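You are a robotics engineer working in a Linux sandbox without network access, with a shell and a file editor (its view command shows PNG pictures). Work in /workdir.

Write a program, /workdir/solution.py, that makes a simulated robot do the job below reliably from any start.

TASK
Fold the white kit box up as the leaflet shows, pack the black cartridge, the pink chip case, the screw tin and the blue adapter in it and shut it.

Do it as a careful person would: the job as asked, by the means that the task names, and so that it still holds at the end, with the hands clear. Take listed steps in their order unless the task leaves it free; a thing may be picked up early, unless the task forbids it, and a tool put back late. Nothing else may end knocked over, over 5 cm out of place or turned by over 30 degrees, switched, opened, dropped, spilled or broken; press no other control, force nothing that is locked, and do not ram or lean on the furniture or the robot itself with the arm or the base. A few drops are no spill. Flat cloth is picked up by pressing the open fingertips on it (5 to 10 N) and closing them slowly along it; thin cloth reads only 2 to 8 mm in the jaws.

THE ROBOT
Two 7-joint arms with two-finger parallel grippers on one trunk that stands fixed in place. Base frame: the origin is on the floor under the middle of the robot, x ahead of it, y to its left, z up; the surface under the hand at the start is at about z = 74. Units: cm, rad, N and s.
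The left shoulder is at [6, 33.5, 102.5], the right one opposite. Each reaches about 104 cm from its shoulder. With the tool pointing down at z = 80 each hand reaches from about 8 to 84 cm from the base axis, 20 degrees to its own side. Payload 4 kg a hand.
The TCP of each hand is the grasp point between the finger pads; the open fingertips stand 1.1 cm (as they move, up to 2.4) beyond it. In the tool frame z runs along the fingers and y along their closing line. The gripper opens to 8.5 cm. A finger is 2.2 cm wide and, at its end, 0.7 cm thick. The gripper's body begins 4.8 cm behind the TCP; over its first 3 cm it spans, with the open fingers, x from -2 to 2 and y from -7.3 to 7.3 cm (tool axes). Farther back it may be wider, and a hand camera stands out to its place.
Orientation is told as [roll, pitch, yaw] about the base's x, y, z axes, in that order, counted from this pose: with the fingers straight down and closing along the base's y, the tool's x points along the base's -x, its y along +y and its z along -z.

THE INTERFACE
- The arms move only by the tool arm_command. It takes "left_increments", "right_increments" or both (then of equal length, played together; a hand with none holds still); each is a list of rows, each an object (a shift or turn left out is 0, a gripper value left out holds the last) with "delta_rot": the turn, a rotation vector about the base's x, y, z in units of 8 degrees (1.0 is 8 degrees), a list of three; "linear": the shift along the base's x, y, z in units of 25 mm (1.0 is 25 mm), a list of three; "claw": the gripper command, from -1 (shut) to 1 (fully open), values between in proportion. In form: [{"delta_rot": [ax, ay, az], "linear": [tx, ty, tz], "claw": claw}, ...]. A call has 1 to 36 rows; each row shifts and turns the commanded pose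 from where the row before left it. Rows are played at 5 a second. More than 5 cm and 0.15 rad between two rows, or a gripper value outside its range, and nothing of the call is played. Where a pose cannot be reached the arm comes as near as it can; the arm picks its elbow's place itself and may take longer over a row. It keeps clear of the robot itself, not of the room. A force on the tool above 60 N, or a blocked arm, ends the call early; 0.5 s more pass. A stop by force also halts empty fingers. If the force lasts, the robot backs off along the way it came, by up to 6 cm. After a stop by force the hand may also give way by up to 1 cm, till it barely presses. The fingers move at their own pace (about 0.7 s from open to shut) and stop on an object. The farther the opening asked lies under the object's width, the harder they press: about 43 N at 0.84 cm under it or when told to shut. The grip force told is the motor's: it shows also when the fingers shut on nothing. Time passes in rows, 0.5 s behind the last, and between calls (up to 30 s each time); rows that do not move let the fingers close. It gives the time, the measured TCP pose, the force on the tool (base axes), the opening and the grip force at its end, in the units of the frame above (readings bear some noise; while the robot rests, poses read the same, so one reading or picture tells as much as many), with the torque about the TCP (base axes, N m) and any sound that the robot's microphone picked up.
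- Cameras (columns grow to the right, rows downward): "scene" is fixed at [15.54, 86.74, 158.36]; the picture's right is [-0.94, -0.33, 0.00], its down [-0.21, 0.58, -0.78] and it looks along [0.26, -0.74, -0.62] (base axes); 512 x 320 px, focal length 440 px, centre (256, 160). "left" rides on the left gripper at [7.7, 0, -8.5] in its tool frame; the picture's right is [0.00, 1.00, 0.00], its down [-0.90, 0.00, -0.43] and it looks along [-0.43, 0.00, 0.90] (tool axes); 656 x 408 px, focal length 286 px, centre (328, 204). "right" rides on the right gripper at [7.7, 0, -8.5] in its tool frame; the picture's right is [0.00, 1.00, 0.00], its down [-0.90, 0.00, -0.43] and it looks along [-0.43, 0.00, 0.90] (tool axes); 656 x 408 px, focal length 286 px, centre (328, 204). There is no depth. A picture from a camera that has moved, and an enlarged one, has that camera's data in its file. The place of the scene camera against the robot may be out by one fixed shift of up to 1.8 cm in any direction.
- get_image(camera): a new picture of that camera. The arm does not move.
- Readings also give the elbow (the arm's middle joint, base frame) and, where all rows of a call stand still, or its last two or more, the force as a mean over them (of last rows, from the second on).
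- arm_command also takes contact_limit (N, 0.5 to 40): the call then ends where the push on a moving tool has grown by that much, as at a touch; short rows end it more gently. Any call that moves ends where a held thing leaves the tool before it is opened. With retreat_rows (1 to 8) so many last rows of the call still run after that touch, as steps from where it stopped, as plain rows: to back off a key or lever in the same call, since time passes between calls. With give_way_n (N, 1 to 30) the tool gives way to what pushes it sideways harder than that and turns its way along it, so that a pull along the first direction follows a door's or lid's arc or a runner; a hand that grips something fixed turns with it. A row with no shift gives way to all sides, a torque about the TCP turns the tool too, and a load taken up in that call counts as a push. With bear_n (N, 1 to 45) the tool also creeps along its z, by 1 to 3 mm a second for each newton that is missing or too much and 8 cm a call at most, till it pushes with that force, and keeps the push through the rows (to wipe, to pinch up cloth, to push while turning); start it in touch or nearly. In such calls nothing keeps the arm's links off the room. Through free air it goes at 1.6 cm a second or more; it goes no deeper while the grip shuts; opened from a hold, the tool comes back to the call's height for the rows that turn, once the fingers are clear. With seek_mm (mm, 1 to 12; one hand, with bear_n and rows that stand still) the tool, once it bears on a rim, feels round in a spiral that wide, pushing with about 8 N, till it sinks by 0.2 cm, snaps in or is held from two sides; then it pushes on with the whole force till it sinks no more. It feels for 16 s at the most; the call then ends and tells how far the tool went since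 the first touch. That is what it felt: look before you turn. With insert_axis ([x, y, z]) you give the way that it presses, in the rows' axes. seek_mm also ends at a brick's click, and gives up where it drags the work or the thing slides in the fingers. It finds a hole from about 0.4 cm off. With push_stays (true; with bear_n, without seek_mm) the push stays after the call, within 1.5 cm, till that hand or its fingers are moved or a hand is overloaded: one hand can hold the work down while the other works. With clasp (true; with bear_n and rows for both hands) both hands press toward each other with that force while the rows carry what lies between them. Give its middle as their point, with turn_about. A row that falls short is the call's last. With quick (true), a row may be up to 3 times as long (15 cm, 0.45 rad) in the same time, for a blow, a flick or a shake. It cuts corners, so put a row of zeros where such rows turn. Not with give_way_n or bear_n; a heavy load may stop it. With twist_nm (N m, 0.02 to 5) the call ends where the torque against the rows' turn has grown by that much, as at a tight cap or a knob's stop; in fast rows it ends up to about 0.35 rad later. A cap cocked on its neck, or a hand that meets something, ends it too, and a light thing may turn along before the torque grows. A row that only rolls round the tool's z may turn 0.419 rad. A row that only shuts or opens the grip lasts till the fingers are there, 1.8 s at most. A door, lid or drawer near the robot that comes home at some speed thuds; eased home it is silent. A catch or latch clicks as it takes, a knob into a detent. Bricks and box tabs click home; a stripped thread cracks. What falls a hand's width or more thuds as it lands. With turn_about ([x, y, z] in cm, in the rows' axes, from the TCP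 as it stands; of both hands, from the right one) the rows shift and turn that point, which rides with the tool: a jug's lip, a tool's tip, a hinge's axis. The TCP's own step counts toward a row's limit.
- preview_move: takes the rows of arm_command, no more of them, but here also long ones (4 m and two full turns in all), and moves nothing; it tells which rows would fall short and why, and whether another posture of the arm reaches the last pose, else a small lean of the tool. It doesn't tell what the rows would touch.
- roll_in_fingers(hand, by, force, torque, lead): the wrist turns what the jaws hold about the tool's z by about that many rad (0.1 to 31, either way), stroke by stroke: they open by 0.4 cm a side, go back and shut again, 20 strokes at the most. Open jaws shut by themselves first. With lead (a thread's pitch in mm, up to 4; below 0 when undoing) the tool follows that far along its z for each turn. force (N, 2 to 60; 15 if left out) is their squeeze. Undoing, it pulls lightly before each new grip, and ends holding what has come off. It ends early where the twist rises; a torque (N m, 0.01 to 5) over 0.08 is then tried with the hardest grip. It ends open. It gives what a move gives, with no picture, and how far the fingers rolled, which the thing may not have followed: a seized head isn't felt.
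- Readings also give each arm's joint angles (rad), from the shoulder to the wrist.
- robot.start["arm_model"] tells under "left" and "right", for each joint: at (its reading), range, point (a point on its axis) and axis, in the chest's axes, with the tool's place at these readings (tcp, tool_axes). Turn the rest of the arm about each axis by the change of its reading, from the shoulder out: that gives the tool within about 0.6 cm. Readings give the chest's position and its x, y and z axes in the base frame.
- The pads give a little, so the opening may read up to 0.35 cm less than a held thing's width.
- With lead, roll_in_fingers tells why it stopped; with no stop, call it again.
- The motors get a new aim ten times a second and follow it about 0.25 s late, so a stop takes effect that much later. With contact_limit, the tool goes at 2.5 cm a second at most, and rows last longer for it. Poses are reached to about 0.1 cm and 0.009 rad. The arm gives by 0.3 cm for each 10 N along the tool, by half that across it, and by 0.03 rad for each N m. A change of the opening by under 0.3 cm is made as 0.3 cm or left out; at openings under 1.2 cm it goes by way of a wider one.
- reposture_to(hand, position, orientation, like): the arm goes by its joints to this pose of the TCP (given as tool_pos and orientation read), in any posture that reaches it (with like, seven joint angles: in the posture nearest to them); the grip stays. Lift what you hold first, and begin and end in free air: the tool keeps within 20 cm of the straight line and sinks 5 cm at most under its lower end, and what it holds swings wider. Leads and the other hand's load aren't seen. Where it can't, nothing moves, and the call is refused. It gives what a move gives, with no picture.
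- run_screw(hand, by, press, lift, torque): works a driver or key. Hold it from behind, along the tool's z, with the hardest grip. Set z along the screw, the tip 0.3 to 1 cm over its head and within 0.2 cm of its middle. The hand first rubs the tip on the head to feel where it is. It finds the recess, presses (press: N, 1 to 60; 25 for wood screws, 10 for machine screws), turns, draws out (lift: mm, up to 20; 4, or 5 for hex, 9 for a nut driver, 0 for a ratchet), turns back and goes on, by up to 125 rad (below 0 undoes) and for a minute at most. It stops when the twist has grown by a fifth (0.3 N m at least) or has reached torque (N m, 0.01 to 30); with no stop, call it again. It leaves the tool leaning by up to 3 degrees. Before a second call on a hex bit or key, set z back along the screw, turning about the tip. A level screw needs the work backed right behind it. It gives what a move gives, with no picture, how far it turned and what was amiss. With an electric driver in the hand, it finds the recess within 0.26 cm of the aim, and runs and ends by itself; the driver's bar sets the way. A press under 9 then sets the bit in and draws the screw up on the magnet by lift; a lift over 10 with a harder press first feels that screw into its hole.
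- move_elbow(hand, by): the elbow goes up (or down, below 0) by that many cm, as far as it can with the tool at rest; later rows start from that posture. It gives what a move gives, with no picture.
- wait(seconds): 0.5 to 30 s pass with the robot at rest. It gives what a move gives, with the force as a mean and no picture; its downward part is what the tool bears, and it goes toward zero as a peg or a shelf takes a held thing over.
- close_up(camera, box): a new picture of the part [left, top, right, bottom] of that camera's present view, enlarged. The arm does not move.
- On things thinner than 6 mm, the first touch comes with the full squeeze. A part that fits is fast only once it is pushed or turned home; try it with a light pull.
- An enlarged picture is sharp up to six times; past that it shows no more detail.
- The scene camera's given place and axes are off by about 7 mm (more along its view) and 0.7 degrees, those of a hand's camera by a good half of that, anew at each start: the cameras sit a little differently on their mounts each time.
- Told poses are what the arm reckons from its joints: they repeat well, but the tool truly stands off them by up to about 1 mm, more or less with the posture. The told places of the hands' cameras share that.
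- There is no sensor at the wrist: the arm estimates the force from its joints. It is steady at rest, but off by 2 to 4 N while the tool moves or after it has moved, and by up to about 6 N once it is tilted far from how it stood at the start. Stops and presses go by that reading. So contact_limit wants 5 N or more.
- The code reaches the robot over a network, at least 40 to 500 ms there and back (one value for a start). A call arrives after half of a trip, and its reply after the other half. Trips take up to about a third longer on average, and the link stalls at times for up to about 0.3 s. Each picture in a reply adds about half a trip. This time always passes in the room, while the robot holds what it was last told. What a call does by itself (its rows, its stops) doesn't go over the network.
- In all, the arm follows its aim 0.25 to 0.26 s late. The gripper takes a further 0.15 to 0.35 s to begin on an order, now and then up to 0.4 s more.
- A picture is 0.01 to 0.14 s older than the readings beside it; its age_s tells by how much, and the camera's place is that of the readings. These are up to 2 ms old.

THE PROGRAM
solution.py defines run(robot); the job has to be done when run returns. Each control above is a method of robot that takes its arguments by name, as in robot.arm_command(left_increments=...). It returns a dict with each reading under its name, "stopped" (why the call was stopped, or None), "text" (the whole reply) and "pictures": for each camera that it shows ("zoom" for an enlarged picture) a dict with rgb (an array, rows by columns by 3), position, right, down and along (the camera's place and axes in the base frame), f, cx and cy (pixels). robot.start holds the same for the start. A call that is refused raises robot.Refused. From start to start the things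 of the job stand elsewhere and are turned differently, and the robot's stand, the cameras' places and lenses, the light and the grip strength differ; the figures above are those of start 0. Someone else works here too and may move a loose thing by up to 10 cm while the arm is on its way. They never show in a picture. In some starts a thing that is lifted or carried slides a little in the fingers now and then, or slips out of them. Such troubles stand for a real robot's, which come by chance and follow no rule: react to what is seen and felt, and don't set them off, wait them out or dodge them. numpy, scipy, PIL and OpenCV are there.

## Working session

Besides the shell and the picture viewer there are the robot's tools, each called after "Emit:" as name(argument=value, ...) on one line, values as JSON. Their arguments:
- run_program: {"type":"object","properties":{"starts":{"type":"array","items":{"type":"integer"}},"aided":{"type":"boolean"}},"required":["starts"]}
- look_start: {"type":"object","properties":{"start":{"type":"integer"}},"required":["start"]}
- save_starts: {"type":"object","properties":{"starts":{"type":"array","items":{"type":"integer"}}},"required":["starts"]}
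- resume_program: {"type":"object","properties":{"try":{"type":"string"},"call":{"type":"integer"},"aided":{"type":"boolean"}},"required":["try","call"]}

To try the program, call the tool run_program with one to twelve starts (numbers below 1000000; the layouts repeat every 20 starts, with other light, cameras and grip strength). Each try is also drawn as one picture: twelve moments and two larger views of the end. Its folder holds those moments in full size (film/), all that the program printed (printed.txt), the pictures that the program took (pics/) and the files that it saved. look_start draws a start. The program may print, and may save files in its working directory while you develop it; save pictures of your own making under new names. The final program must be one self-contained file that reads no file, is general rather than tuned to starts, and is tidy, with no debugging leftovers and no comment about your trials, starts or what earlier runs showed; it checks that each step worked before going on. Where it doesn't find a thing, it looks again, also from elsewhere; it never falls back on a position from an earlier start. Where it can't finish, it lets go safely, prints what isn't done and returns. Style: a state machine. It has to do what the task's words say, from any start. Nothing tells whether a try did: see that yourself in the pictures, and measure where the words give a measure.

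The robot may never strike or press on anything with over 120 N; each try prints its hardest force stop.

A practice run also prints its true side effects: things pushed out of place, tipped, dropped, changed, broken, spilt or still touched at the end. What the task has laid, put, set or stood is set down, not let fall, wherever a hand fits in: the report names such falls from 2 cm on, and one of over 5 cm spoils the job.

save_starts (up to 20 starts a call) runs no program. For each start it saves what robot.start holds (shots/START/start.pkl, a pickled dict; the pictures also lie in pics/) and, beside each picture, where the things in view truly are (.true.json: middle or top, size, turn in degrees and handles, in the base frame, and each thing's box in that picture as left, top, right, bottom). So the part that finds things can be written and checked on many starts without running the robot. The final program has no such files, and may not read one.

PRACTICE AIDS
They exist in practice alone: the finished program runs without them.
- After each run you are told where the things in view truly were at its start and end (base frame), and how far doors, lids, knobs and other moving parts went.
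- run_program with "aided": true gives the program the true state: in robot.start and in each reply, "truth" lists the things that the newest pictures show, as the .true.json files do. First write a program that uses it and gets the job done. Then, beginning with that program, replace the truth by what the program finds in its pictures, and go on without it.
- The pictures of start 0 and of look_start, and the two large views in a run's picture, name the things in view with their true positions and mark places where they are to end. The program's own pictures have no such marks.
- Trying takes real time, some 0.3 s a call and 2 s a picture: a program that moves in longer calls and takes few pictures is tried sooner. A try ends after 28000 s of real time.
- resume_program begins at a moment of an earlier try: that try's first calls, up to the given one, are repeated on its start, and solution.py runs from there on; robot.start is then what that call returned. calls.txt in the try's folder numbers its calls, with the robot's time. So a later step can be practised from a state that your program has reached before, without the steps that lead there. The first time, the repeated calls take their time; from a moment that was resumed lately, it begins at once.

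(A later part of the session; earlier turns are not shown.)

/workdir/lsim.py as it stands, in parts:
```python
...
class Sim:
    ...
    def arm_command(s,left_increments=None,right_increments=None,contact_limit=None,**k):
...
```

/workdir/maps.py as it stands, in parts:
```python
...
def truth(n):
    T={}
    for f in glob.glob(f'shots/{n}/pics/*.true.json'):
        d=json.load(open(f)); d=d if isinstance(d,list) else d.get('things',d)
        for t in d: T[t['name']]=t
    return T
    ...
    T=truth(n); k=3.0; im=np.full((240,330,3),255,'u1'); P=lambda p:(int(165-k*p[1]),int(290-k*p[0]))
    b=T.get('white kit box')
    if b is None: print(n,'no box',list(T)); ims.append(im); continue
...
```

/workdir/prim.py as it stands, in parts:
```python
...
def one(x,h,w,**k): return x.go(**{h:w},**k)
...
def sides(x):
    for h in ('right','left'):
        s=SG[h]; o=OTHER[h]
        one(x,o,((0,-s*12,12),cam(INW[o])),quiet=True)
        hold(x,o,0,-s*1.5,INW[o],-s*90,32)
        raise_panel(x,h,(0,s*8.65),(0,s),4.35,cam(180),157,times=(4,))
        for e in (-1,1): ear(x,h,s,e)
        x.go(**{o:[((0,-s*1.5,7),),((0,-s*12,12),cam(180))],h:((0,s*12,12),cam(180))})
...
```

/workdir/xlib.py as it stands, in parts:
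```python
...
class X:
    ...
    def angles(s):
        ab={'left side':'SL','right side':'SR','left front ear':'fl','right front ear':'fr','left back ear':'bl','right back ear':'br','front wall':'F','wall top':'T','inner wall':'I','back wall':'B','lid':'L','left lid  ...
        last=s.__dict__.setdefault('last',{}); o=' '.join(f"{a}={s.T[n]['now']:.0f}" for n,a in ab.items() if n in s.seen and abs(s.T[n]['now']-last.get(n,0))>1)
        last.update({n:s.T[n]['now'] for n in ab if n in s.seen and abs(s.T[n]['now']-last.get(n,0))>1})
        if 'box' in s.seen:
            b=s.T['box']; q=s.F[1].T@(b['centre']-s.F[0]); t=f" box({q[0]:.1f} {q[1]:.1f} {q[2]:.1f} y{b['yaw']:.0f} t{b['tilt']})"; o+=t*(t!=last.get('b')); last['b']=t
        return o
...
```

```bash
mkdir -p /workdir/src && cd /workdir
cat > src/1_base.py <<'EOF'
"""Fold the flat kit box, pack its four parts and shut it.

Lengths are in cm, angles in degrees, heights above the table. The box frame has its origin
in the middle of the box's floor, u toward the lid and v to the left of that.

A hand's pose is (x, y, z, azimuth, lean, gap): where its fingertips are, the direction in which
its camera stands out, how far its body leans that way, and how far the fingers are open.
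"""
import cv2
import numpy as np
from scipy.spatial.transform import Rotation

TABLE = 74.0
HANDS = ('left', 'right')
SIDE = {'left': 1, 'right': -1}
OTHER = {'left': 'right', 'right': 'left'}


class Trouble(Exception):
    """A step did not go as it should."""


def sin(degrees):
    return np.sin(np.radians(degrees))


def cos(degrees):
    return np.cos(np.radians(degrees))


def heading(degrees):
    return np.stack([cos(degrees), sin(degrees)], -1)


def bearing(vector):
    return np.degrees(np.arctan2(vector[..., 1], vector[..., 0]))


def wrap(degrees, period=360):
    return (degrees + period / 2) % period - period / 2


def length(vector):
    return np.linalg.norm(vector, axis=-1)


def placed(pose, points):
    """Points of the frame (x, y, turn) in the base frame; any further coordinate stays."""
    pose, points = np.asarray(pose, float), np.asarray(points, float)
    c, s = cos(pose[..., 2]), sin(pose[..., 2])
    u, v = points[..., 0], points[..., 1]
    x, y = pose[..., 0] + c * u - s * v, pose[..., 1] + s * u + c * v
    rest = [np.broadcast_to(points[..., k], x.shape) for k in range(2, points.shape[-1])]
    return np.stack([x, y] + rest, -1)


def local(pose, points):
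    """Base-frame points (x, y) in the frame (x, y, turn)."""
    pose = np.asarray(pose, float)
    offset = np.asarray(points, float)[..., :2] - pose[..., :2]
    return placed(pose * [0, 0, -1], offset)


EOF
cat > src/2_arms.py <<'EOF'
# ------------------------------------------------------------------------------------ the arms

FINGER = 1.1            # half the width of a finger
FULL_GAP = 8.5
TIP_TO_WRIST = 33.35
UPPER_ARM, FOREARM = 42.1, 31.4
SHOULDER = {hand: np.array([6.0, 33.5 * SIDE[hand], 102.5 - TABLE]) for hand in HANDS}
TOOL_DOWN = np.diag([-1.0, 1.0, -1.0])


def tool_axes(azimuth, lean):
    c, s, cl, sl = cos(azimuth), sin(azimuth), cos(lean), sin(lean)
    return np.array([[cl * c, s, -sl * c], [cl * s, -c, -sl * s], [-sl, 0.0, -cl]])


def tip_beyond_tcp(gap):
    return np.sqrt(5.75 ** 2 - (gap / 2 - 0.56) ** 2) - 3.32


def tool_up(pose):
    azimuth, lean = pose[..., 3], pose[..., 4]
    return np.stack([sin(lean) * cos(azimuth), sin(lean) * sin(azimuth), cos(lean)], -1)


def wrist_of(pose):
    return pose[..., :3] + TIP_TO_WRIST * tool_up(pose)


def elbow_of(hand, pose):
    """Where the elbow settles for a pose: above the line to the wrist and a little outward."""
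    span = wrist_of(pose) - SHOULDER[hand]
    distance = length(span)[..., None]
    along = span / distance
    foot = np.minimum((distance ** 2 + UPPER_ARM ** 2 - FOREARM ** 2) / (2 * distance), UPPER_ARM)
    out = np.array([0.0, 0.3 * SIDE[hand], 1.0])
    out = out - (along @ out)[..., None] * along
    return SHOULDER[hand] + foot * along + np.sqrt(UPPER_ARM ** 2 - foot ** 2) * out / length(out)[..., None]


def strain(hand, pose):
    """0 for a pose that the arm takes with ease; it grows as the arm nears its limits."""
    wrist = wrist_of(pose)
    distance = length(wrist - SHOULDER[hand])
    forearm = elbow_of(hand, pose) - wrist
    bend = np.degrees(np.arccos(np.clip(np.sum(forearm * tool_up(pose), -1) / length(forearm), -1, 1)))
    excess = [distance - 69.5, 29 - distance, (bend - 106) / 3, 19 - length(wrist[..., :2])]
    return np.maximum(excess, 0).sum(0)


def altered(pose, **values):
    pose = np.array(pose, float)
    for key, value in values.items():
        pose[('x', 'y', 'z', 'azimuth', 'lean', 'gap').index(key)] = value
    return pose


class Arms:
    """Moves the fingertips along straight lines and keeps track of what has been commanded."""

    def __init__(self, robot):
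        self.robot = robot
        self.reading = robot.start
        self.pose, self.sent = {}, {}
        self.clicks = 0
        for hand in HANDS:
            self.adopt_reading(hand, min(self.gap(hand), FULL_GAP))

    def gap(self, hand):
        return float(self.reading[hand + '_grip_width'])

    def force(self, hand):
        return np.array(self.reading[hand + '_force'], float)

    def tcp(self, hand):
        axes = Rotation.from_euler('xyz', self.reading[hand + '_orientation']).as_matrix() @ TOOL_DOWN
        return np.array(self.reading[hand + '_tool_pos']) - [0, 0, TABLE], axes

    def tip(self, hand):
        point, axes = self.tcp(hand)
        return point + axes[:, 2] * tip_beyond_tcp(self.gap(hand))

    def adopt_reading(self, hand, gap):
        point, axes = self.sent[hand] = self.tcp(hand)
        azimuth = np.degrees(np.arctan2(axes[0, 1], -axes[1, 1]))
        lean = np.degrees(np.arcsin(-axes[2, 0]))
        self.pose[hand] = np.r_[point + axes[:, 2] * tip_beyond_tcp(gap), azimuth, lean, gap]

    def row_to(self, hand, pose):
        axes = tool_axes(pose[3], pose[4])
        point = pose[:3] - axes[:, 2] * tip_beyond_tcp(pose[5])
        last_point, last_axes = self.sent[hand]
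        self.pose[hand], self.sent[hand] = pose, (point, axes)
        turn = np.degrees(Rotation.from_matrix(axes @ last_axes.T).as_rotvec())
        return {'linear': ((point - last_point) / 2.5).tolist(), 'delta_rot': (turn / 8).tolist(),
                'claw': float(np.clip(2 * pose[5] / FULL_GAP - 1, -1, 1))}

    def move(self, paths, step=3.0, dwell=0.0, touch=None, turn=7.0):
        """Lead each hand through its list of poses, by `step` cm and `turn` degrees a row.

        The lists are played together. With `touch` (N) the move ends at a contact and returns True.
        """
        last = {hand: self.pose[hand] for hand in paths}
        track = []
        for index in range(max(len(path) for path in paths.values())):
            change = {}
            for hand, path in paths.items():
                change[hand] = np.array(path[min(index, len(path) - 1)], float) - last[hand]
                change[hand][3] = wrap(change[hand][3])
            count = max(max(length(c[:3]) / step, length(c[3:5]) / turn, 1) for c in change.values())
            count = int(np.ceil(count - 1e-6))
            track += [{hand: last[hand] + change[hand] * k / count for hand in paths} for k in range(1, count + 1)]
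            last = track[-1]
        track += [last] * int(round(5 * dwell))
        options = {'contact_limit': touch} if touch else {}
        for first in range(0, len(track), 36):
            rows = {hand + '_increments': [self.row_to(hand, poses[hand]) for poses in track[first:first + 36]]
                    for hand in paths}
            if self.play(rows, options):
                return True
        return False

    def play(self, rows, options):
        hands = [hand for hand in HANDS if hand + '_increments' in rows]
        try:
            self.reading = self.robot.arm_command(**rows, **options)
        except self.robot.Refused as refusal:
            for hand in hands:
                self.adopt_reading(hand, self.pose[hand][5])
            raise Trouble(f'a move was refused ({refusal})')
        text, stopped = self.reading['text'], self.reading['stopped']
        self.clicks += sum(line.count('click') for line in text.splitlines() if line.startswith('heard'))
        short = [hand for hand in hands if f'{hand} hand out of reach' in text]
        for hand in hands if stopped else short:
            self.adopt_reading(hand, self.pose[hand][5])
        if short:
            raise Trouble(f'the {short[0]} hand could not reach its pose')
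        if stopped and not options:
            raise Trouble(f'a move was stopped ({stopped})')
        return bool(stopped)

    def set_gap(self, hand, gap):
        self.move({hand: [altered(self.pose[hand], gap=gap)]}, dwell=1.2)

    def lift(self, height, hands=HANDS):
        low = [hand for hand in hands if self.pose[hand][2] < height - 0.1]
        if low:
            self.move({hand: [altered(self.pose[hand], z=height)] for hand in low}, step=2.0)

    def roll_for(self, hand, goal):
        """The turn of the hand that brings it to a pose, and the angle of its last joint there."""
        elbow = np.array(self.reading[hand + '_elbow']) - [0, 0, TABLE]
        now = self.pose[hand]
        swing = wrap(bearing(elbow_of(hand, goal) - wrist_of(goal)) - bearing(elbow - wrist_of(now)))
        joint = np.degrees(self.reading[hand + '_joint angles'][6])
        turn = wrap(goal[3] - now[3])
        ahead = joint - SIDE[hand] * (turn - swing)
        within = wrap(ahead - 12) + 12
        return turn - SIDE[hand] * (within - ahead), within

    def travel(self, goals, height, middle):
        """Bring the hands over to new poses at a safe height, turning them on their own sides.

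        `middle` is the y that divides these sides. A hand without a goal waits on its side.
        """
        self.lift(height)
        paths = {}
        for hand in HANDS:
            now = self.pose[hand]
            goal = np.array(goals.get(hand, now), float)
            turn = self.roll_for(hand, goal)[0]
            start, end = (np.array([np.clip(p[0], 36, 58), SIDE[hand] * max(SIDE[hand] * middle + 22, SIDE[hand] * p[1]),
                                    max(p[2], height), now[3] + share * turn, 0, p[5]])
                          for p, share in ((now, 0), (goal, 1)))
            paths[hand] = [start + (end - start) * share for share in (0, 1 / 3, 2 / 3, 1)]
            if hand in goals:
                paths[hand] += [altered(goal, z=max(goal[2], height), lean=np.clip(goal[4], -25, 10)), goal]
        self.move(paths, step=4.0, dwell=0.4)


EOF
cat > src/3_box.py <<'EOF'
# ------------------------------------------------------------------------------------- the box

CARD = 0.3              # thickness of the card
WALL = 4.3              # from a wall's foot crease to its top crease
FLOOR_U, FLOOR_V = 7.41, 8.65
SIDE_HEIGHT = 4.35
EAR_U = 7.06
WALL_TOP, INNER_WALL = 0.69, 4.15
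LID, LID_V = 13.81, 8.22
WING, FLAP = 3.5, 3.44
FLAP_U = FLOOR_U + WALL + LID
FRONT_RIM = (-7.06, 4.6)    # u and height of the finished front wall's top


def mirrored(outline):
    return [(u, -v) for u, v in outline[::-1]]


def symmetric(outline):
    return outline + mirrored(outline)


def make_panels():
    """name: (parent, point on its crease, crease axis, outline), all as they lie in the flat blank."""
    panels = {
        'floor': (None, (0, 0), (0, 1), symmetric([(7.41, 8.65), (-7.41, 8.65)])),
        'front wall': ('floor', (-7.41, 0), (0, 1), symmetric([(-7.41, 8.9), (-11.71, 8.9)])),
        'wall top': ('front wall', (-11.71, 0), (0, 1), symmetric([(-11.71, 8.45), (-12.4, 8.45)])),
        'inner wall': ('wall top', (-12.4, 0), (0, 1), symmetric([(-12.4, 8.45), (-16.55, 8.2)])),
        'back wall': ('floor', (7.41, 0), (0, -1), symmetric([(11.71, 8.72), (7.41, 8.72)])),
        'lid': ('back wall', (11.71, 0), (0, -1), symmetric([(25.52, 8.25), (11.71, 8.25)])),
        'lid flap': ('lid', (25.52, 0), (0, -1), symmetric([(28.95, 6.6), (25.52, 7.8)]))}
    for side in HANDS:
        sign = SIDE[side]
        flip = list if sign > 0 else mirrored
        panels[side + ' side'] = ('floor', (0, sign * FLOOR_V), (sign, 0),
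                                  flip([(-7.06, 8.65), (7.06, 8.65), (7.06, 13.0), (-7.06, 13.0)]))
        panels[side + ' front ear'] = (side + ' side', (-EAR_U, 0), (0, 1), flip(
            [(-7.06, 9.0), (-7.06, 12.85), (-10.7, 12.85), (-12.7, 11.85), (-12.7, 9.0)]))
        panels[side + ' back ear'] = (side + ' side', (EAR_U, 0), (0, -1), flip(
            [(7.06, 9.0), (12.15, 9.0), (12.15, 11.85), (10.15, 12.85), (7.06, 12.85)]))
        panels[side + ' lid wing'] = ('lid', (0, sign * LID_V), (sign, 0), flip(
            [(12.35, 8.22), (24.95, 8.22), (23.55, 11.72), (16.3, 11.72), (14.0, 10.5), (13.1, 9.75), (12.5, 8.95)]))
    return panels


PANELS = make_panels()


class Box:
    """What is known of the box: its pose (x, y, turn) and the angle of each crease."""

    def __init__(self):
        self.pose = None
        self.angle = dict.fromkeys(PANELS, 0.0)


def lid_point(back, lid, reach):
    """(u, z) on the lid's outer face, `reach` from its crease, at these angles of back wall and lid."""
    crease = np.array([FLOOR_U, CARD / 2]) + WALL * heading(back)
    return crease + reach * heading(back + lid) + CARD / 2 * heading(back + lid - 90)


def flap_point(lid, flap, reach):
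    """(u, z) on the flap's outer face, `reach` from its crease, while the back wall stands."""
    crease = np.array([FLOOR_U, CARD / 2 + WALL]) + LID * heading(90 + lid)
    return crease + reach * heading(90 + lid + flap) + CARD / 2 * heading(lid + flap)


def curl_point(front, curl, reach):
    """(-u, z) of a finger's lower edge that bears on the inner wall, `reach` from its crease.

    `front` is the front wall's angle, and `curl` how much further the inner wall is turned.
    """
    inner = front + curl
    crease = (np.array([FLOOR_U, CARD / 2]) + WALL * heading(front)
              + WALL_TOP * heading(front + min(90, 0.7 * curl)) + CARD / 2 * heading(inner - 90))
    point, edge = crease + reach * heading(inner), crease + INNER_WALL * heading(inner)
    return max(point[0], edge[0]), point[1]


# The parts: width (across which they are gripped), length, height, and their place (u, v) in the box.
PARTS = {'black cartridge': ((4.6, 5.8, 1.8), (-2.5, 3.0)),
         'pink chip case': ((3.8, 5.6, 2.0), (3.4, -3.5)),
         'screw tin': ((4.4, 4.4, 2.1), (3.5, 3.1)),
         'blue adapter': ((3.4, 5.4, 1.7), (-2.8, -3.6))}
ROUND_PART = 'screw tin'


EOF
cat > src/5_plan.py <<'EOF'
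# ------------------------------------------------------------------------------------ planning

# A job for both hands on one line: the line's origin (u, v) and direction in the box frame, then the
# outermost poses (distance along the line, height, lean) of the pushing hand and of the holding one.
LINES = {'front wall': ((0, 0, 180), [(19.5, 0, 0), (3.2, 3, 0)], [(-4.5, 0, 25), (-6, 0, 25)]),
         'lid flap': ((FLAP_U, 0, 0), [(5.8, 0, 0), (5.8, 6, 0)], [(-9.5, 0, 20)]),
         'lid': ((0, 0, 0), [(30, 0, 0), (15.5, 2, 35), (15.3, 12, 25)], [(-7.8, 4, 30), (-10, 10, 20)])}
for _side in HANDS:
    LINES[_side + ' side'] = ((0, SIDE[_side] * FLOOR_V, SIDE[_side] * 90),
                              [(6.6, 0, 0), (4, 1, 10), (-3.5, 1, 10)], [(-9.2, 0, 25)])
    LINES[_side + ' lid wing'] = ((20, SIDE[_side] * LID_V, SIDE[_side] * 90), [(5.8, 0, 0), (-1, 2, 0)], [(-9.5, 0, 20)])
LID_LINES = ('left lid wing', 'right lid wing', 'lid flap', 'lid')


def line_pose(box_pose, line, along, z, lean=0.0, across=0.0, facing=0.0):
    """The pose of a shut hand on a line, its camera standing out along it (or back, with facing 180)."""
    box_pose = np.asarray(box_pose, float)
    point = placed(box_pose, placed(line, (along, across, z)))
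    azimuth = box_pose[..., 2] + line[2] + facing
    return np.concatenate([point, np.stack([azimuth, lean + 0 * azimuth, 0 * azimuth], -1)], -1)


def effort(box_pose, name):
    """How awkward a job is with the left hand pushing, and with the right."""
    line, pushing, holding = LINES[name]
    pushing = [line_pose(box_pose, line, *key) for key in pushing]
    holding = [line_pose(box_pose, line, *key, facing=180) for key in holding]
    costs = []
    for hand in HANDS:
        crossing = SIDE[hand] * (wrist_of(holding[0])[..., 1] - wrist_of(pushing[0])[..., 1])
        costs.append(np.max([strain(hand, pose) for pose in pushing], 0)
                     + np.max([strain(OTHER[hand], pose) for pose in holding], 0)
                     + 0.2 * np.maximum(crossing - 4, 0) + 0.002 * crossing)
    return np.array(costs)


# Rectangles (u from, u to, half width) that have to be clear: where the tray and its lid lie or slide,
# where the fingers and the hands work on the lid, and where the flat blank lies.
TRAY_AREA = [(-11, 12, 10.3), (12, 25, 12.5), (25, 29.5, 8.5)]
LID_WORK_AREA = TRAY_AREA + [(-9, 16, 12.5), (17.5, 22.5, 16), (29, 33, 2.5)]
LID_HAND_AREA = TRAY_AREA + [(29, 37, 4)]
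BLANK_AREA = [(-17.5, 13, 13.5), (13, 25, 12.5), (25, 29.5, 8.5)]


def area_points(area, spacing=2.0):
    grids = [np.meshgrid(np.linspace(first, last, int((last - first) / spacing) + 2),
                         np.linspace(-half, half, int(2 * half / spacing) + 2)) for first, last, half in area]
    return np.concatenate([np.stack(grid, -1).reshape(-1, 2) for grid in grids])


def area_distance(area, points):
    """From points (u, v) to the nearest of an area's rectangles."""
    u, v = points[..., 0], np.abs(points[..., 1])
    return np.min([np.hypot(np.maximum(np.maximum(first - u, u - last), 0), np.maximum(v - half, 0))
                   for first, last, half in area], 0)


def part_outline(name, pose):
    """Points round a part's footprint; its pose's turn is the direction of its length."""
    width, size = PARTS[name][0][:2]
    ring = heading(np.arange(0, 360, 45.0))
    if name != ROUND_PART:
        ring = np.round(ring)
    return placed(pose, ring * [size / 2, width / 2])


def slide_poses(start, goal, shares=(0, 0.25, 0.5, 0.75, 1)):
    return [start + (goal - start) * share for share in shares]


def in_the_way(name, part, start, goal):
    """Whether a part lies where the tray slides from start to goal, or where its lid is then worked."""
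    outline = part_outline(name, part)

    def touches(area, pose):
        return area_distance(area, local(np.asarray(pose)[..., None, :], outline)).min(-1) < 0.3
    passed = [touches(TRAY_AREA, pose) for pose in slide_poses(start, goal, (0.25, 0.5, 0.75))]
    return np.any(passed + [touches(LID_WORK_AREA, goal)], 0)


def plan_tray_pose(pose, parts, table):
    """The pose nearest to the tray's own in which its lid is in easy reach and has room."""
    steps = np.meshgrid(np.arange(-18, 10.1, 1.0), np.arange(-16, 16.1, 2.0), np.arange(-50, 50.1, 5.0))
    steps = np.stack(steps, -1).reshape(-1, 3)
    goals = pose + steps
    cost = 0.1 * length(steps[:, :2]) + 0.02 * np.abs(steps[:, 2])
    cost += 3 * sum(effort(goals, name).min(0) for name in LID_LINES)
    feet = placed(goals[:, None], symmetric([(-7.6, 8.9), (12, 8.9), (25.5, 8.3)]))
    cost += 5 * np.maximum(table.front - feet[..., 0].min(1), 0)
    cost += sum(4.0 * in_the_way(name, part, pose, goals) for name, part in parts.items())
    best = np.argsort(cost)[:1500]
    covered = [(goals[best], LID_HAND_AREA), (pose + steps[best] / 2, TRAY_AREA)]
    cost = cost[best] + sum(1.5 * table.taken(placed(poses[:, None], area_points(area))).sum(1) for poses, area in covered)
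    return goals[best[cost.argmin()]]


def plan_parking(name, parts, table, box_pose, tray_goal):
    """The nearest free spot for a part, clear of all the work that is still to come."""
    offsets = np.stack(np.meshgrid(*[np.arange(-30, 30.1, 1.0)] * 2), -1).reshape(-1, 2)
    spots = parts[name][:2] + offsets
    room = [area_distance(BLANK_AREA + [(-6, 6, 17), (-21, -17, 3)], local(box_pose, spots)),
            area_distance(LID_WORK_AREA, local(tray_goal, spots))]
    room += [area_distance(TRAY_AREA, local(pose, spots)) for pose in slide_poses(box_pose, tray_goal)]
    room += [length(spots - part[:2]) - 5 for other, part in parts.items() if other != name]
    room.append(spots[:, 0] - table.front + 1)
    cost = length(offsets) + 30 * np.maximum(4.5 - np.min(room, 0), 0)
    cost += 10 * table.taken(spots[:, None] + area_points([(-4, 4, 4)])).sum(1)
    poses = np.c_[spots, np.zeros((len(spots), 4))]
    cost += 10 * strain(nearer_hand(parts[name], box_pose), poses)
    return spots[cost.argmin()]


def nearer_hand(part, box_pose):
    """The hand on the part's side of the box, unless the part is out of its easy reach."""
    pose = np.r_[part[:2], 3, 0, 0, 0]
    return min(HANDS, key=lambda hand: strain(hand, pose) - 0.01 * SIDE[hand] * (part[1] - box_pose[1]))


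EOF
cat > v/plantest.py <<'EOF'
import sys; sys.path.insert(0,'.')
exec(''.join(open(f'src/{n}.py').read() for n in ('1_base','2_arms','3_box','5_plan')))
from maps import truth
import time
np.set_printoptions(precision=1,suppress=True,linewidth=200)
class T:
    def taken(s,p): return (p[...,1]<s.y)|(p[...,0]>s.front+50)
for n in range(20):
    t=truth(n); b=t['white kit box']; pose=np.array([*b['centre'][:2],b['yaw']+90.]); parts={k:np.array([*t[k]['centre'][:2],t[k]['yaw']+90.]) for k in PARTS if k in t}
    tb=T(); tb.front=placed(pose,np.concatenate([p[3] for p in PANELS.values()]))[:,0].min(); tb.y=t['fire button']['centre'][1]+4 if 'fire button' in t else -35
    t0=time.time(); g=plan_tray_pose(pose,parts,tb)
    print(n,pose,'edge %.0f'%tb.front,'->',g,'flat',[(e.argmin(),round(e.min(),1)) for e in (effort(pose,k) for k in ('left side','right side','front wall'))].__repr__().replace('np.int64','').replace('np.float64','').replace('(','').replace(')',''),'lid',np.array([effort(g,k).min() for k in LID_LINES]),[k for k in parts if in_the_way(k,parts[k],pose,g)])
print(time.time()-t0)
EOF
python3 v/plantest.py
```

```text
0 [ 43.8  -5.9 -10. ] edge 26 -> [ 39.8  -1.9 -20. ] flat [0, -0.1, 1, -0.1, 0, -0.0] lid [-0.1 -0.1 -0.   1. ] []
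1 [ 48.1   2.3 -35. ] edge 30 -> [ 41.1  -3.7 -25. ] flat [0, -0.0, 1, -0.0, 0, -0.0] lid [-0. -0. -0. -0.] ['screw tin']
2 [40.   1.7 20. ] edge 22 -> [43.  -8.3 70. ] flat [0, -0.1, 1, -0.1, 1, -0.0] lid [-0.  -0.  -0.1 -0.1] []
3 [46.3 -1.2  7. ] edge 29 -> [ 41.3  -3.2 -23. ] flat [0, -0.1, 1, -0.1, 1, -0.0] lid [-0. -0. -0. -0.] ['screw tin']
4 [44.4  4.5  2. ] edge 28 -> [41.4  2.5 22. ] flat [0, -0.1, 1, -0.1, 1, -0.0] lid [-0.  -0.  -0.   0.3] []
5 [42.6 -6.8 11. ] edge 25 -> [ 39.6  -4.8 -29. ] flat [0, -0.1, 1, -0.1, 1, -0.0] lid [-0.  -0.  -0.  -0.1] ['screw tin']
6 [ 41.1   6.1 106. ] edge 23 -> [ 41.1   6.1 101. ] flat [1, -0.0, 0, -0.0, 1, -0.1] lid [-0.  -0.  -0.1 -0.1] []
7 [53.7 -4.5  0. ] edge 37 -> [ 48.7 -18.5  50. ] flat [0, -0.1, 1, -0.1, 0, 7.0] lid [-0.   0.3  0.1  1.6] ['screw tin', 'blue adapter']
8 [ 53.6  -8.6 -20. ] edge 35 -> [ 46.6  -0.6 -70. ] flat [0, -0.1, 1, -0.1, 0, -0.0] lid [ 1.   1.  -0.1 -0.1] ['screw tin']
9 [ 37.9 -13.  -12. ] edge 20 -> [ 36.9  -7.  -37. ] flat [0, -0.1, 1, 0.3, 0, -0.0] lid [ 0.2 -0.  -0.   0.4] []
10 [ 44.5  -4.  -36. ] edge 26 -> [ 40.5  -4.  -26. ] flat [0, -0.0, 1, -0.0, 0, -0.0] lid [-0. -0. -0. -0.] []
11 [41.9 -1.6  0. ] edge 25 -> [ 40.9  -3.6 -25. ] flat [0, -0.1, 1, -0.1, 0, -0.0] lid [-0. -0. -0. -0.] []
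12 [45.1  3.5 99. ] edge 30 -> [45.1  3.5 99. ] flat [1, -0.0, 0, -0.0, 1, -0.1] lid [-0.  -0.  -0.1 -0.1] []
13 [49.2 -6.2 -9. ] edge 32 -> [ 42.2  -4.2 -24. ] flat [0, -0.1, 1, -0.1, 0, -0.0] lid [ 0.3 -0.  -0.  -0. ] []
14 [51.9 -6.9 17. ] edge 34 -> [ 44.9 -18.9  62. ] flat [0, -0.1, 1, -0.1, 0, 5.0] lid [-0.  -0.  -0.   0.3] []
15 [41.4 -2.5 25. ] edge 23 -> [ 43.4 -14.5  70. ] flat [0, -0.1, 1, -0.1, 1, -0.0] lid [-0.  -0.  -0.1 -0.1] ['screw tin']
16 [ 48.2  -5.9 -16. ] edge 30 -> [ 42.2  -3.9 -26. ] flat [0, -0.1, 1, -0.1, 0, -0.0] lid [ 0.5 -0.  -0.  -0. ] []
17 [44.6 -3.1 15. ] edge 26 -> [ 40.6  -1.1 -20. ] flat [0, -0.1, 1, -0.1, 1, -0.0] lid [-0.1 -0.1 -0.   0.7] []
18 [ 49.4 -14.6  29. ] edge 31 -> [ 38.4 -14.6  -1. ] flat [0, -0.1, 1, -0.1, 0, 2.9] lid [-0.1 -0.1 -0.  -0. ] []
19 [ 39.9 -13.1  -8. ] edge 22 -> [ 34.9 -15.1   2. ] flat [0, -0.1, 1, -0.1, 0, -0.0] lid [-0.1 -0.1  0.   0. ] []
0.19906353950500488
```

```bash
cd /workdir && ls && ls src v && cat src/1_base.py src/2_arms.py
```

```text
e.py
e_tuck.py
lsim.py
maps.py
mk
mont.py
pics
prim.py
rect.py
runs
shots
solution.py
src
start0
v
xlib.py
src:
1_base.py
2_arms.py
3_box.py
5_plan.py

v:
a.png
b.png
maps.png
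plantest.py
scenes0.png
scenes1.png
top.py
"""Fold the flat kit box, pack its four parts and shut it.

Lengths are in cm, angles in degrees, heights above the table. The box frame has its origin
in the middle of the box's floor, u toward the lid and v to the left of that.

A hand's pose is (x, y, z, azimuth, lean, gap): where its fingertips are, the direction in which
its camera stands out, how far its body leans that way, and how far the fingers are open.
"""
import cv2
import numpy as np
from scipy.spatial.transform import Rotation

TABLE = 74.0
HANDS = ('left', 'right')
SIDE = {'left': 1, 'right': -1}
OTHER = {'left': 'right', 'right': 'left'}


class Trouble(Exception):
    """A step did not go as it should."""


def sin(degrees):
    return np.sin(np.radians(degrees))


def cos(degrees):
    return np.cos(np.radians(degrees))


def heading(degrees):
    return np.stack([cos(degrees), sin(degrees)], -1)


def bearing(vector):
    return np.degrees(np.arctan2(vector[..., 1], vector[..., 0]))


def wrap(degrees, period=360):
    return (degrees + period / 2) % period - period / 2


def length(vector):
    return np.linalg.norm(vector, axis=-1)


def placed(pose, points):
    """Points of the frame (x, y, turn) in the base frame; any further coordinate stays."""
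    pose, points = np.asarray(pose, float), np.asarray(points, float)
    c, s = cos(pose[..., 2]), sin(pose[..., 2])
    u, v = points[..., 0], points[..., 1]
    x, y = pose[..., 0] + c * u - s * v, pose[..., 1] + s * u + c * v
    rest = [np.broadcast_to(points[..., k], x.shape) for k in range(2, points.shape[-1])]
    return np.stack([x, y] + rest, -1)


def local(pose, points):
    """Base-frame points (x, y) in the frame (x, y, turn)."""
    pose = np.asarray(pose, float)
    offset = np.asarray(points, float)[..., :2] - pose[..., :2]
    return placed(pose * [0, 0, -1], offset)


# ------------------------------------------------------------------------------------ the arms

FINGER = 1.1            # half the width of a finger
FULL_GAP = 8.5
TIP_TO_WRIST = 33.35
UPPER_ARM, FOREARM = 42.1, 31.4
SHOULDER = {hand: np.array([6.0, 33.5 * SIDE[hand], 102.5 - TABLE]) for hand in HANDS}
TOOL_DOWN = np.diag([-1.0, 1.0, -1.0])


def tool_axes(azimuth, lean):
    c, s, cl, sl = cos(azimuth), sin(azimuth), cos(lean), sin(lean)
    return np.array([[cl * c, s, -sl * c], [cl * s, -c, -sl * s], [-sl, 0.0, -cl]])


def tip_beyond_tcp(gap):
    return np.sqrt(5.75 ** 2 - (gap / 2 - 0.56) ** 2) - 3.32


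def tool_up(pose):
    azimuth, lean = pose[..., 3], pose[..., 4]
    return np.stack([sin(lean) * cos(azimuth), sin(lean) * sin(azimuth), cos(lean)], -1)


def wrist_of(pose):
    return pose[..., :3] + TIP_TO_WRIST * tool_up(pose)


def elbow_of(hand, pose):
    """Where the elbow settles for a pose: above the line to the wrist and a little outward."""
    span = wrist_of(pose) - SHOULDER[hand]
    distance = length(span)[..., None]
    along = span / distance
    foot = np.minimum((distance ** 2 + UPPER_ARM ** 2 - FOREARM ** 2) / (2 * distance), UPPER_ARM)
    out = np.array([0.0, 0.3 * SIDE[hand], 1.0])
    out = out - (along @ out)[..., None] * along
    return SHOULDER[hand] + foot * along + np.sqrt(UPPER_ARM ** 2 - foot ** 2) * out / length(out)[..., None]


def strain(hand, pose):
    """0 for a pose that the arm takes with ease; it grows as the arm nears its limits."""
    wrist = wrist_of(pose)
    distance = length(wrist - SHOULDER[hand])
    forearm = elbow_of(hand, pose) - wrist
    bend = np.degrees(np.arccos(np.clip(np.sum(forearm * tool_up(pose), -1) / length(forearm), -1, 1)))
    excess = [distance - 69.5, 29 - distance, (bend - 106) / 3, 19 - length(wrist[..., :2])]
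    return np.maximum(excess, 0).sum(0)


def altered(pose, **values):
    pose = np.array(pose, float)
    for key, value in values.items():
        pose[('x', 'y', 'z', 'azimuth', 'lean', 'gap').index(key)] = value
    return pose


class Arms:
    """Moves the fingertips along straight lines and keeps track of what has been commanded."""

    def __init__(self, robot):
        self.robot = robot
        self.reading = robot.start
        self.pose, self.sent = {}, {}
        self.clicks = 0
        for hand in HANDS:
            self.adopt_reading(hand, min(self.gap(hand), FULL_GAP))

    def gap(self, hand):
        return float(self.reading[hand + '_grip_width'])

    def force(self, hand):
        return np.array(self.reading[hand + '_force'], float)

    def tcp(self, hand):
        axes = Rotation.from_euler('xyz', self.reading[hand + '_orientation']).as_matrix() @ TOOL_DOWN
        return np.array(self.reading[hand + '_tool_pos']) - [0, 0, TABLE], axes

    def tip(self, hand):
        point, axes = self.tcp(hand)
        return point + axes[:, 2] * tip_beyond_tcp(self.gap(hand))

    def adopt_reading(self, hand, gap):
        point, axes = self.sent[hand] = self.tcp(hand)
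        azimuth = np.degrees(np.arctan2(axes[0, 1], -axes[1, 1]))
        lean = np.degrees(np.arcsin(-axes[2, 0]))
        self.pose[hand] = np.r_[point + axes[:, 2] * tip_beyond_tcp(gap), azimuth, lean, gap]

    def row_to(self, hand, pose):
        axes = tool_axes(pose[3], pose[4])
        point = pose[:3] - axes[:, 2] * tip_beyond_tcp(pose[5])
        last_point, last_axes = self.sent[hand]
        self.pose[hand], self.sent[hand] = pose, (point, axes)
        turn = np.degrees(Rotation.from_matrix(axes @ last_axes.T).as_rotvec())
        return {'linear': ((point - last_point) / 2.5).tolist(), 'delta_rot': (turn / 8).tolist(),
                'claw': float(np.clip(2 * pose[5] / FULL_GAP - 1, -1, 1))}

    def move(self, paths, step=3.0, dwell=0.0, touch=None, turn=7.0):
        """Lead each hand through its list of poses, by `step` cm and `turn` degrees a row.

        The lists are played together. With `touch` (N) the move ends at a contact and returns True.
        """
        last = {hand: self.pose[hand] for hand in paths}
        track = []
        for index in range(max(len(path) for path in paths.values())):
            change = {}
            for hand, path in paths.items():
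                change[hand] = np.array(path[min(index, len(path) - 1)], float) - last[hand]
                change[hand][3] = wrap(change[hand][3])
            count = max(max(length(c[:3]) / step, length(c[3:5]) / turn, 1) for c in change.values())
            count = int(np.ceil(count - 1e-6))
            track += [{hand: last[hand] + change[hand] * k / count for hand in paths} for k in range(1, count + 1)]
            last = track[-1]
        track += [last] * int(round(5 * dwell))
        options = {'contact_limit': touch} if touch else {}
        for first in range(0, len(track), 36):
            rows = {hand + '_increments': [self.row_to(hand, poses[hand]) for poses in track[first:first + 36]]
                    for hand in paths}
            if self.play(rows, options):
                return True
        return False

    def play(self, rows, options):
        hands = [hand for hand in HANDS if hand + '_increments' in rows]
        try:
            self.reading = self.robot.arm_command(**rows, **options)
        except self.robot.Refused as refusal:
            for hand in hands:
                self.adopt_reading(hand, self.pose[hand][5])
            raise Trouble(f'a move was refused ({refusal})')
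        text, stopped = self.reading['text'], self.reading['stopped']
        self.clicks += sum(line.count('click') for line in text.splitlines() if line.startswith('heard'))
        short = [hand for hand in hands if f'{hand} hand out of reach' in text]
        for hand in hands if stopped else short:
            self.adopt_reading(hand, self.pose[hand][5])
        if short:
            raise Trouble(f'the {short[0]} hand could not reach its pose')
        if stopped and not options:
            raise Trouble(f'a move was stopped ({stopped})')
        return bool(stopped)

    def set_gap(self, hand, gap):
        self.move({hand: [altered(self.pose[hand], gap=gap)]}, dwell=1.2)

    def lift(self, height, hands=HANDS):
        low = [hand for hand in hands if self.pose[hand][2] < height - 0.1]
        if low:
            self.move({hand: [altered(self.pose[hand], z=height)] for hand in low}, step=2.0)

    def roll_for(self, hand, goal):
        """The turn of the hand that brings it to a pose, and the angle of its last joint there."""
        elbow = np.array(self.reading[hand + '_elbow']) - [0, 0, TABLE]
        now = self.pose[hand]
        swing = wrap(bearing(elbow_of(hand, goal) - wrist_of(goal)) - bearing(elbow - wrist_of(now)))
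        joint = np.degrees(self.reading[hand + '_joint angles'][6])
        turn = wrap(goal[3] - now[3])
        ahead = joint - SIDE[hand] * (turn - swing)
        within = wrap(ahead - 12) + 12
        return turn - SIDE[hand] * (within - ahead), within

    def travel(self, goals, height, middle):
        """Bring the hands over to new poses at a safe height, turning them on their own sides.

        `middle` is the y that divides these sides. A hand without a goal waits on its side.
        """
        self.lift(height)
        paths = {}
        for hand in HANDS:
            now = self.pose[hand]
            goal = np.array(goals.get(hand, now), float)
            turn = self.roll_for(hand, goal)[0]
            start, end = (np.array([np.clip(p[0], 36, 58), SIDE[hand] * max(SIDE[hand] * middle + 22, SIDE[hand] * p[1]),
                                    max(p[2], height), now[3] + share * turn, 0, p[5]])
                          for p, share in ((now, 0), (goal, 1)))
            paths[hand] = [start + (end - start) * share for share in (0, 1 / 3, 2 / 3, 1)]
            if hand in goals:
                paths[hand] += [altered(goal, z=max(goal[2], height), lean=np.clip(goal[4], -25, 10)), goal]
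        self.move(paths, step=4.0, dwell=0.4)
```

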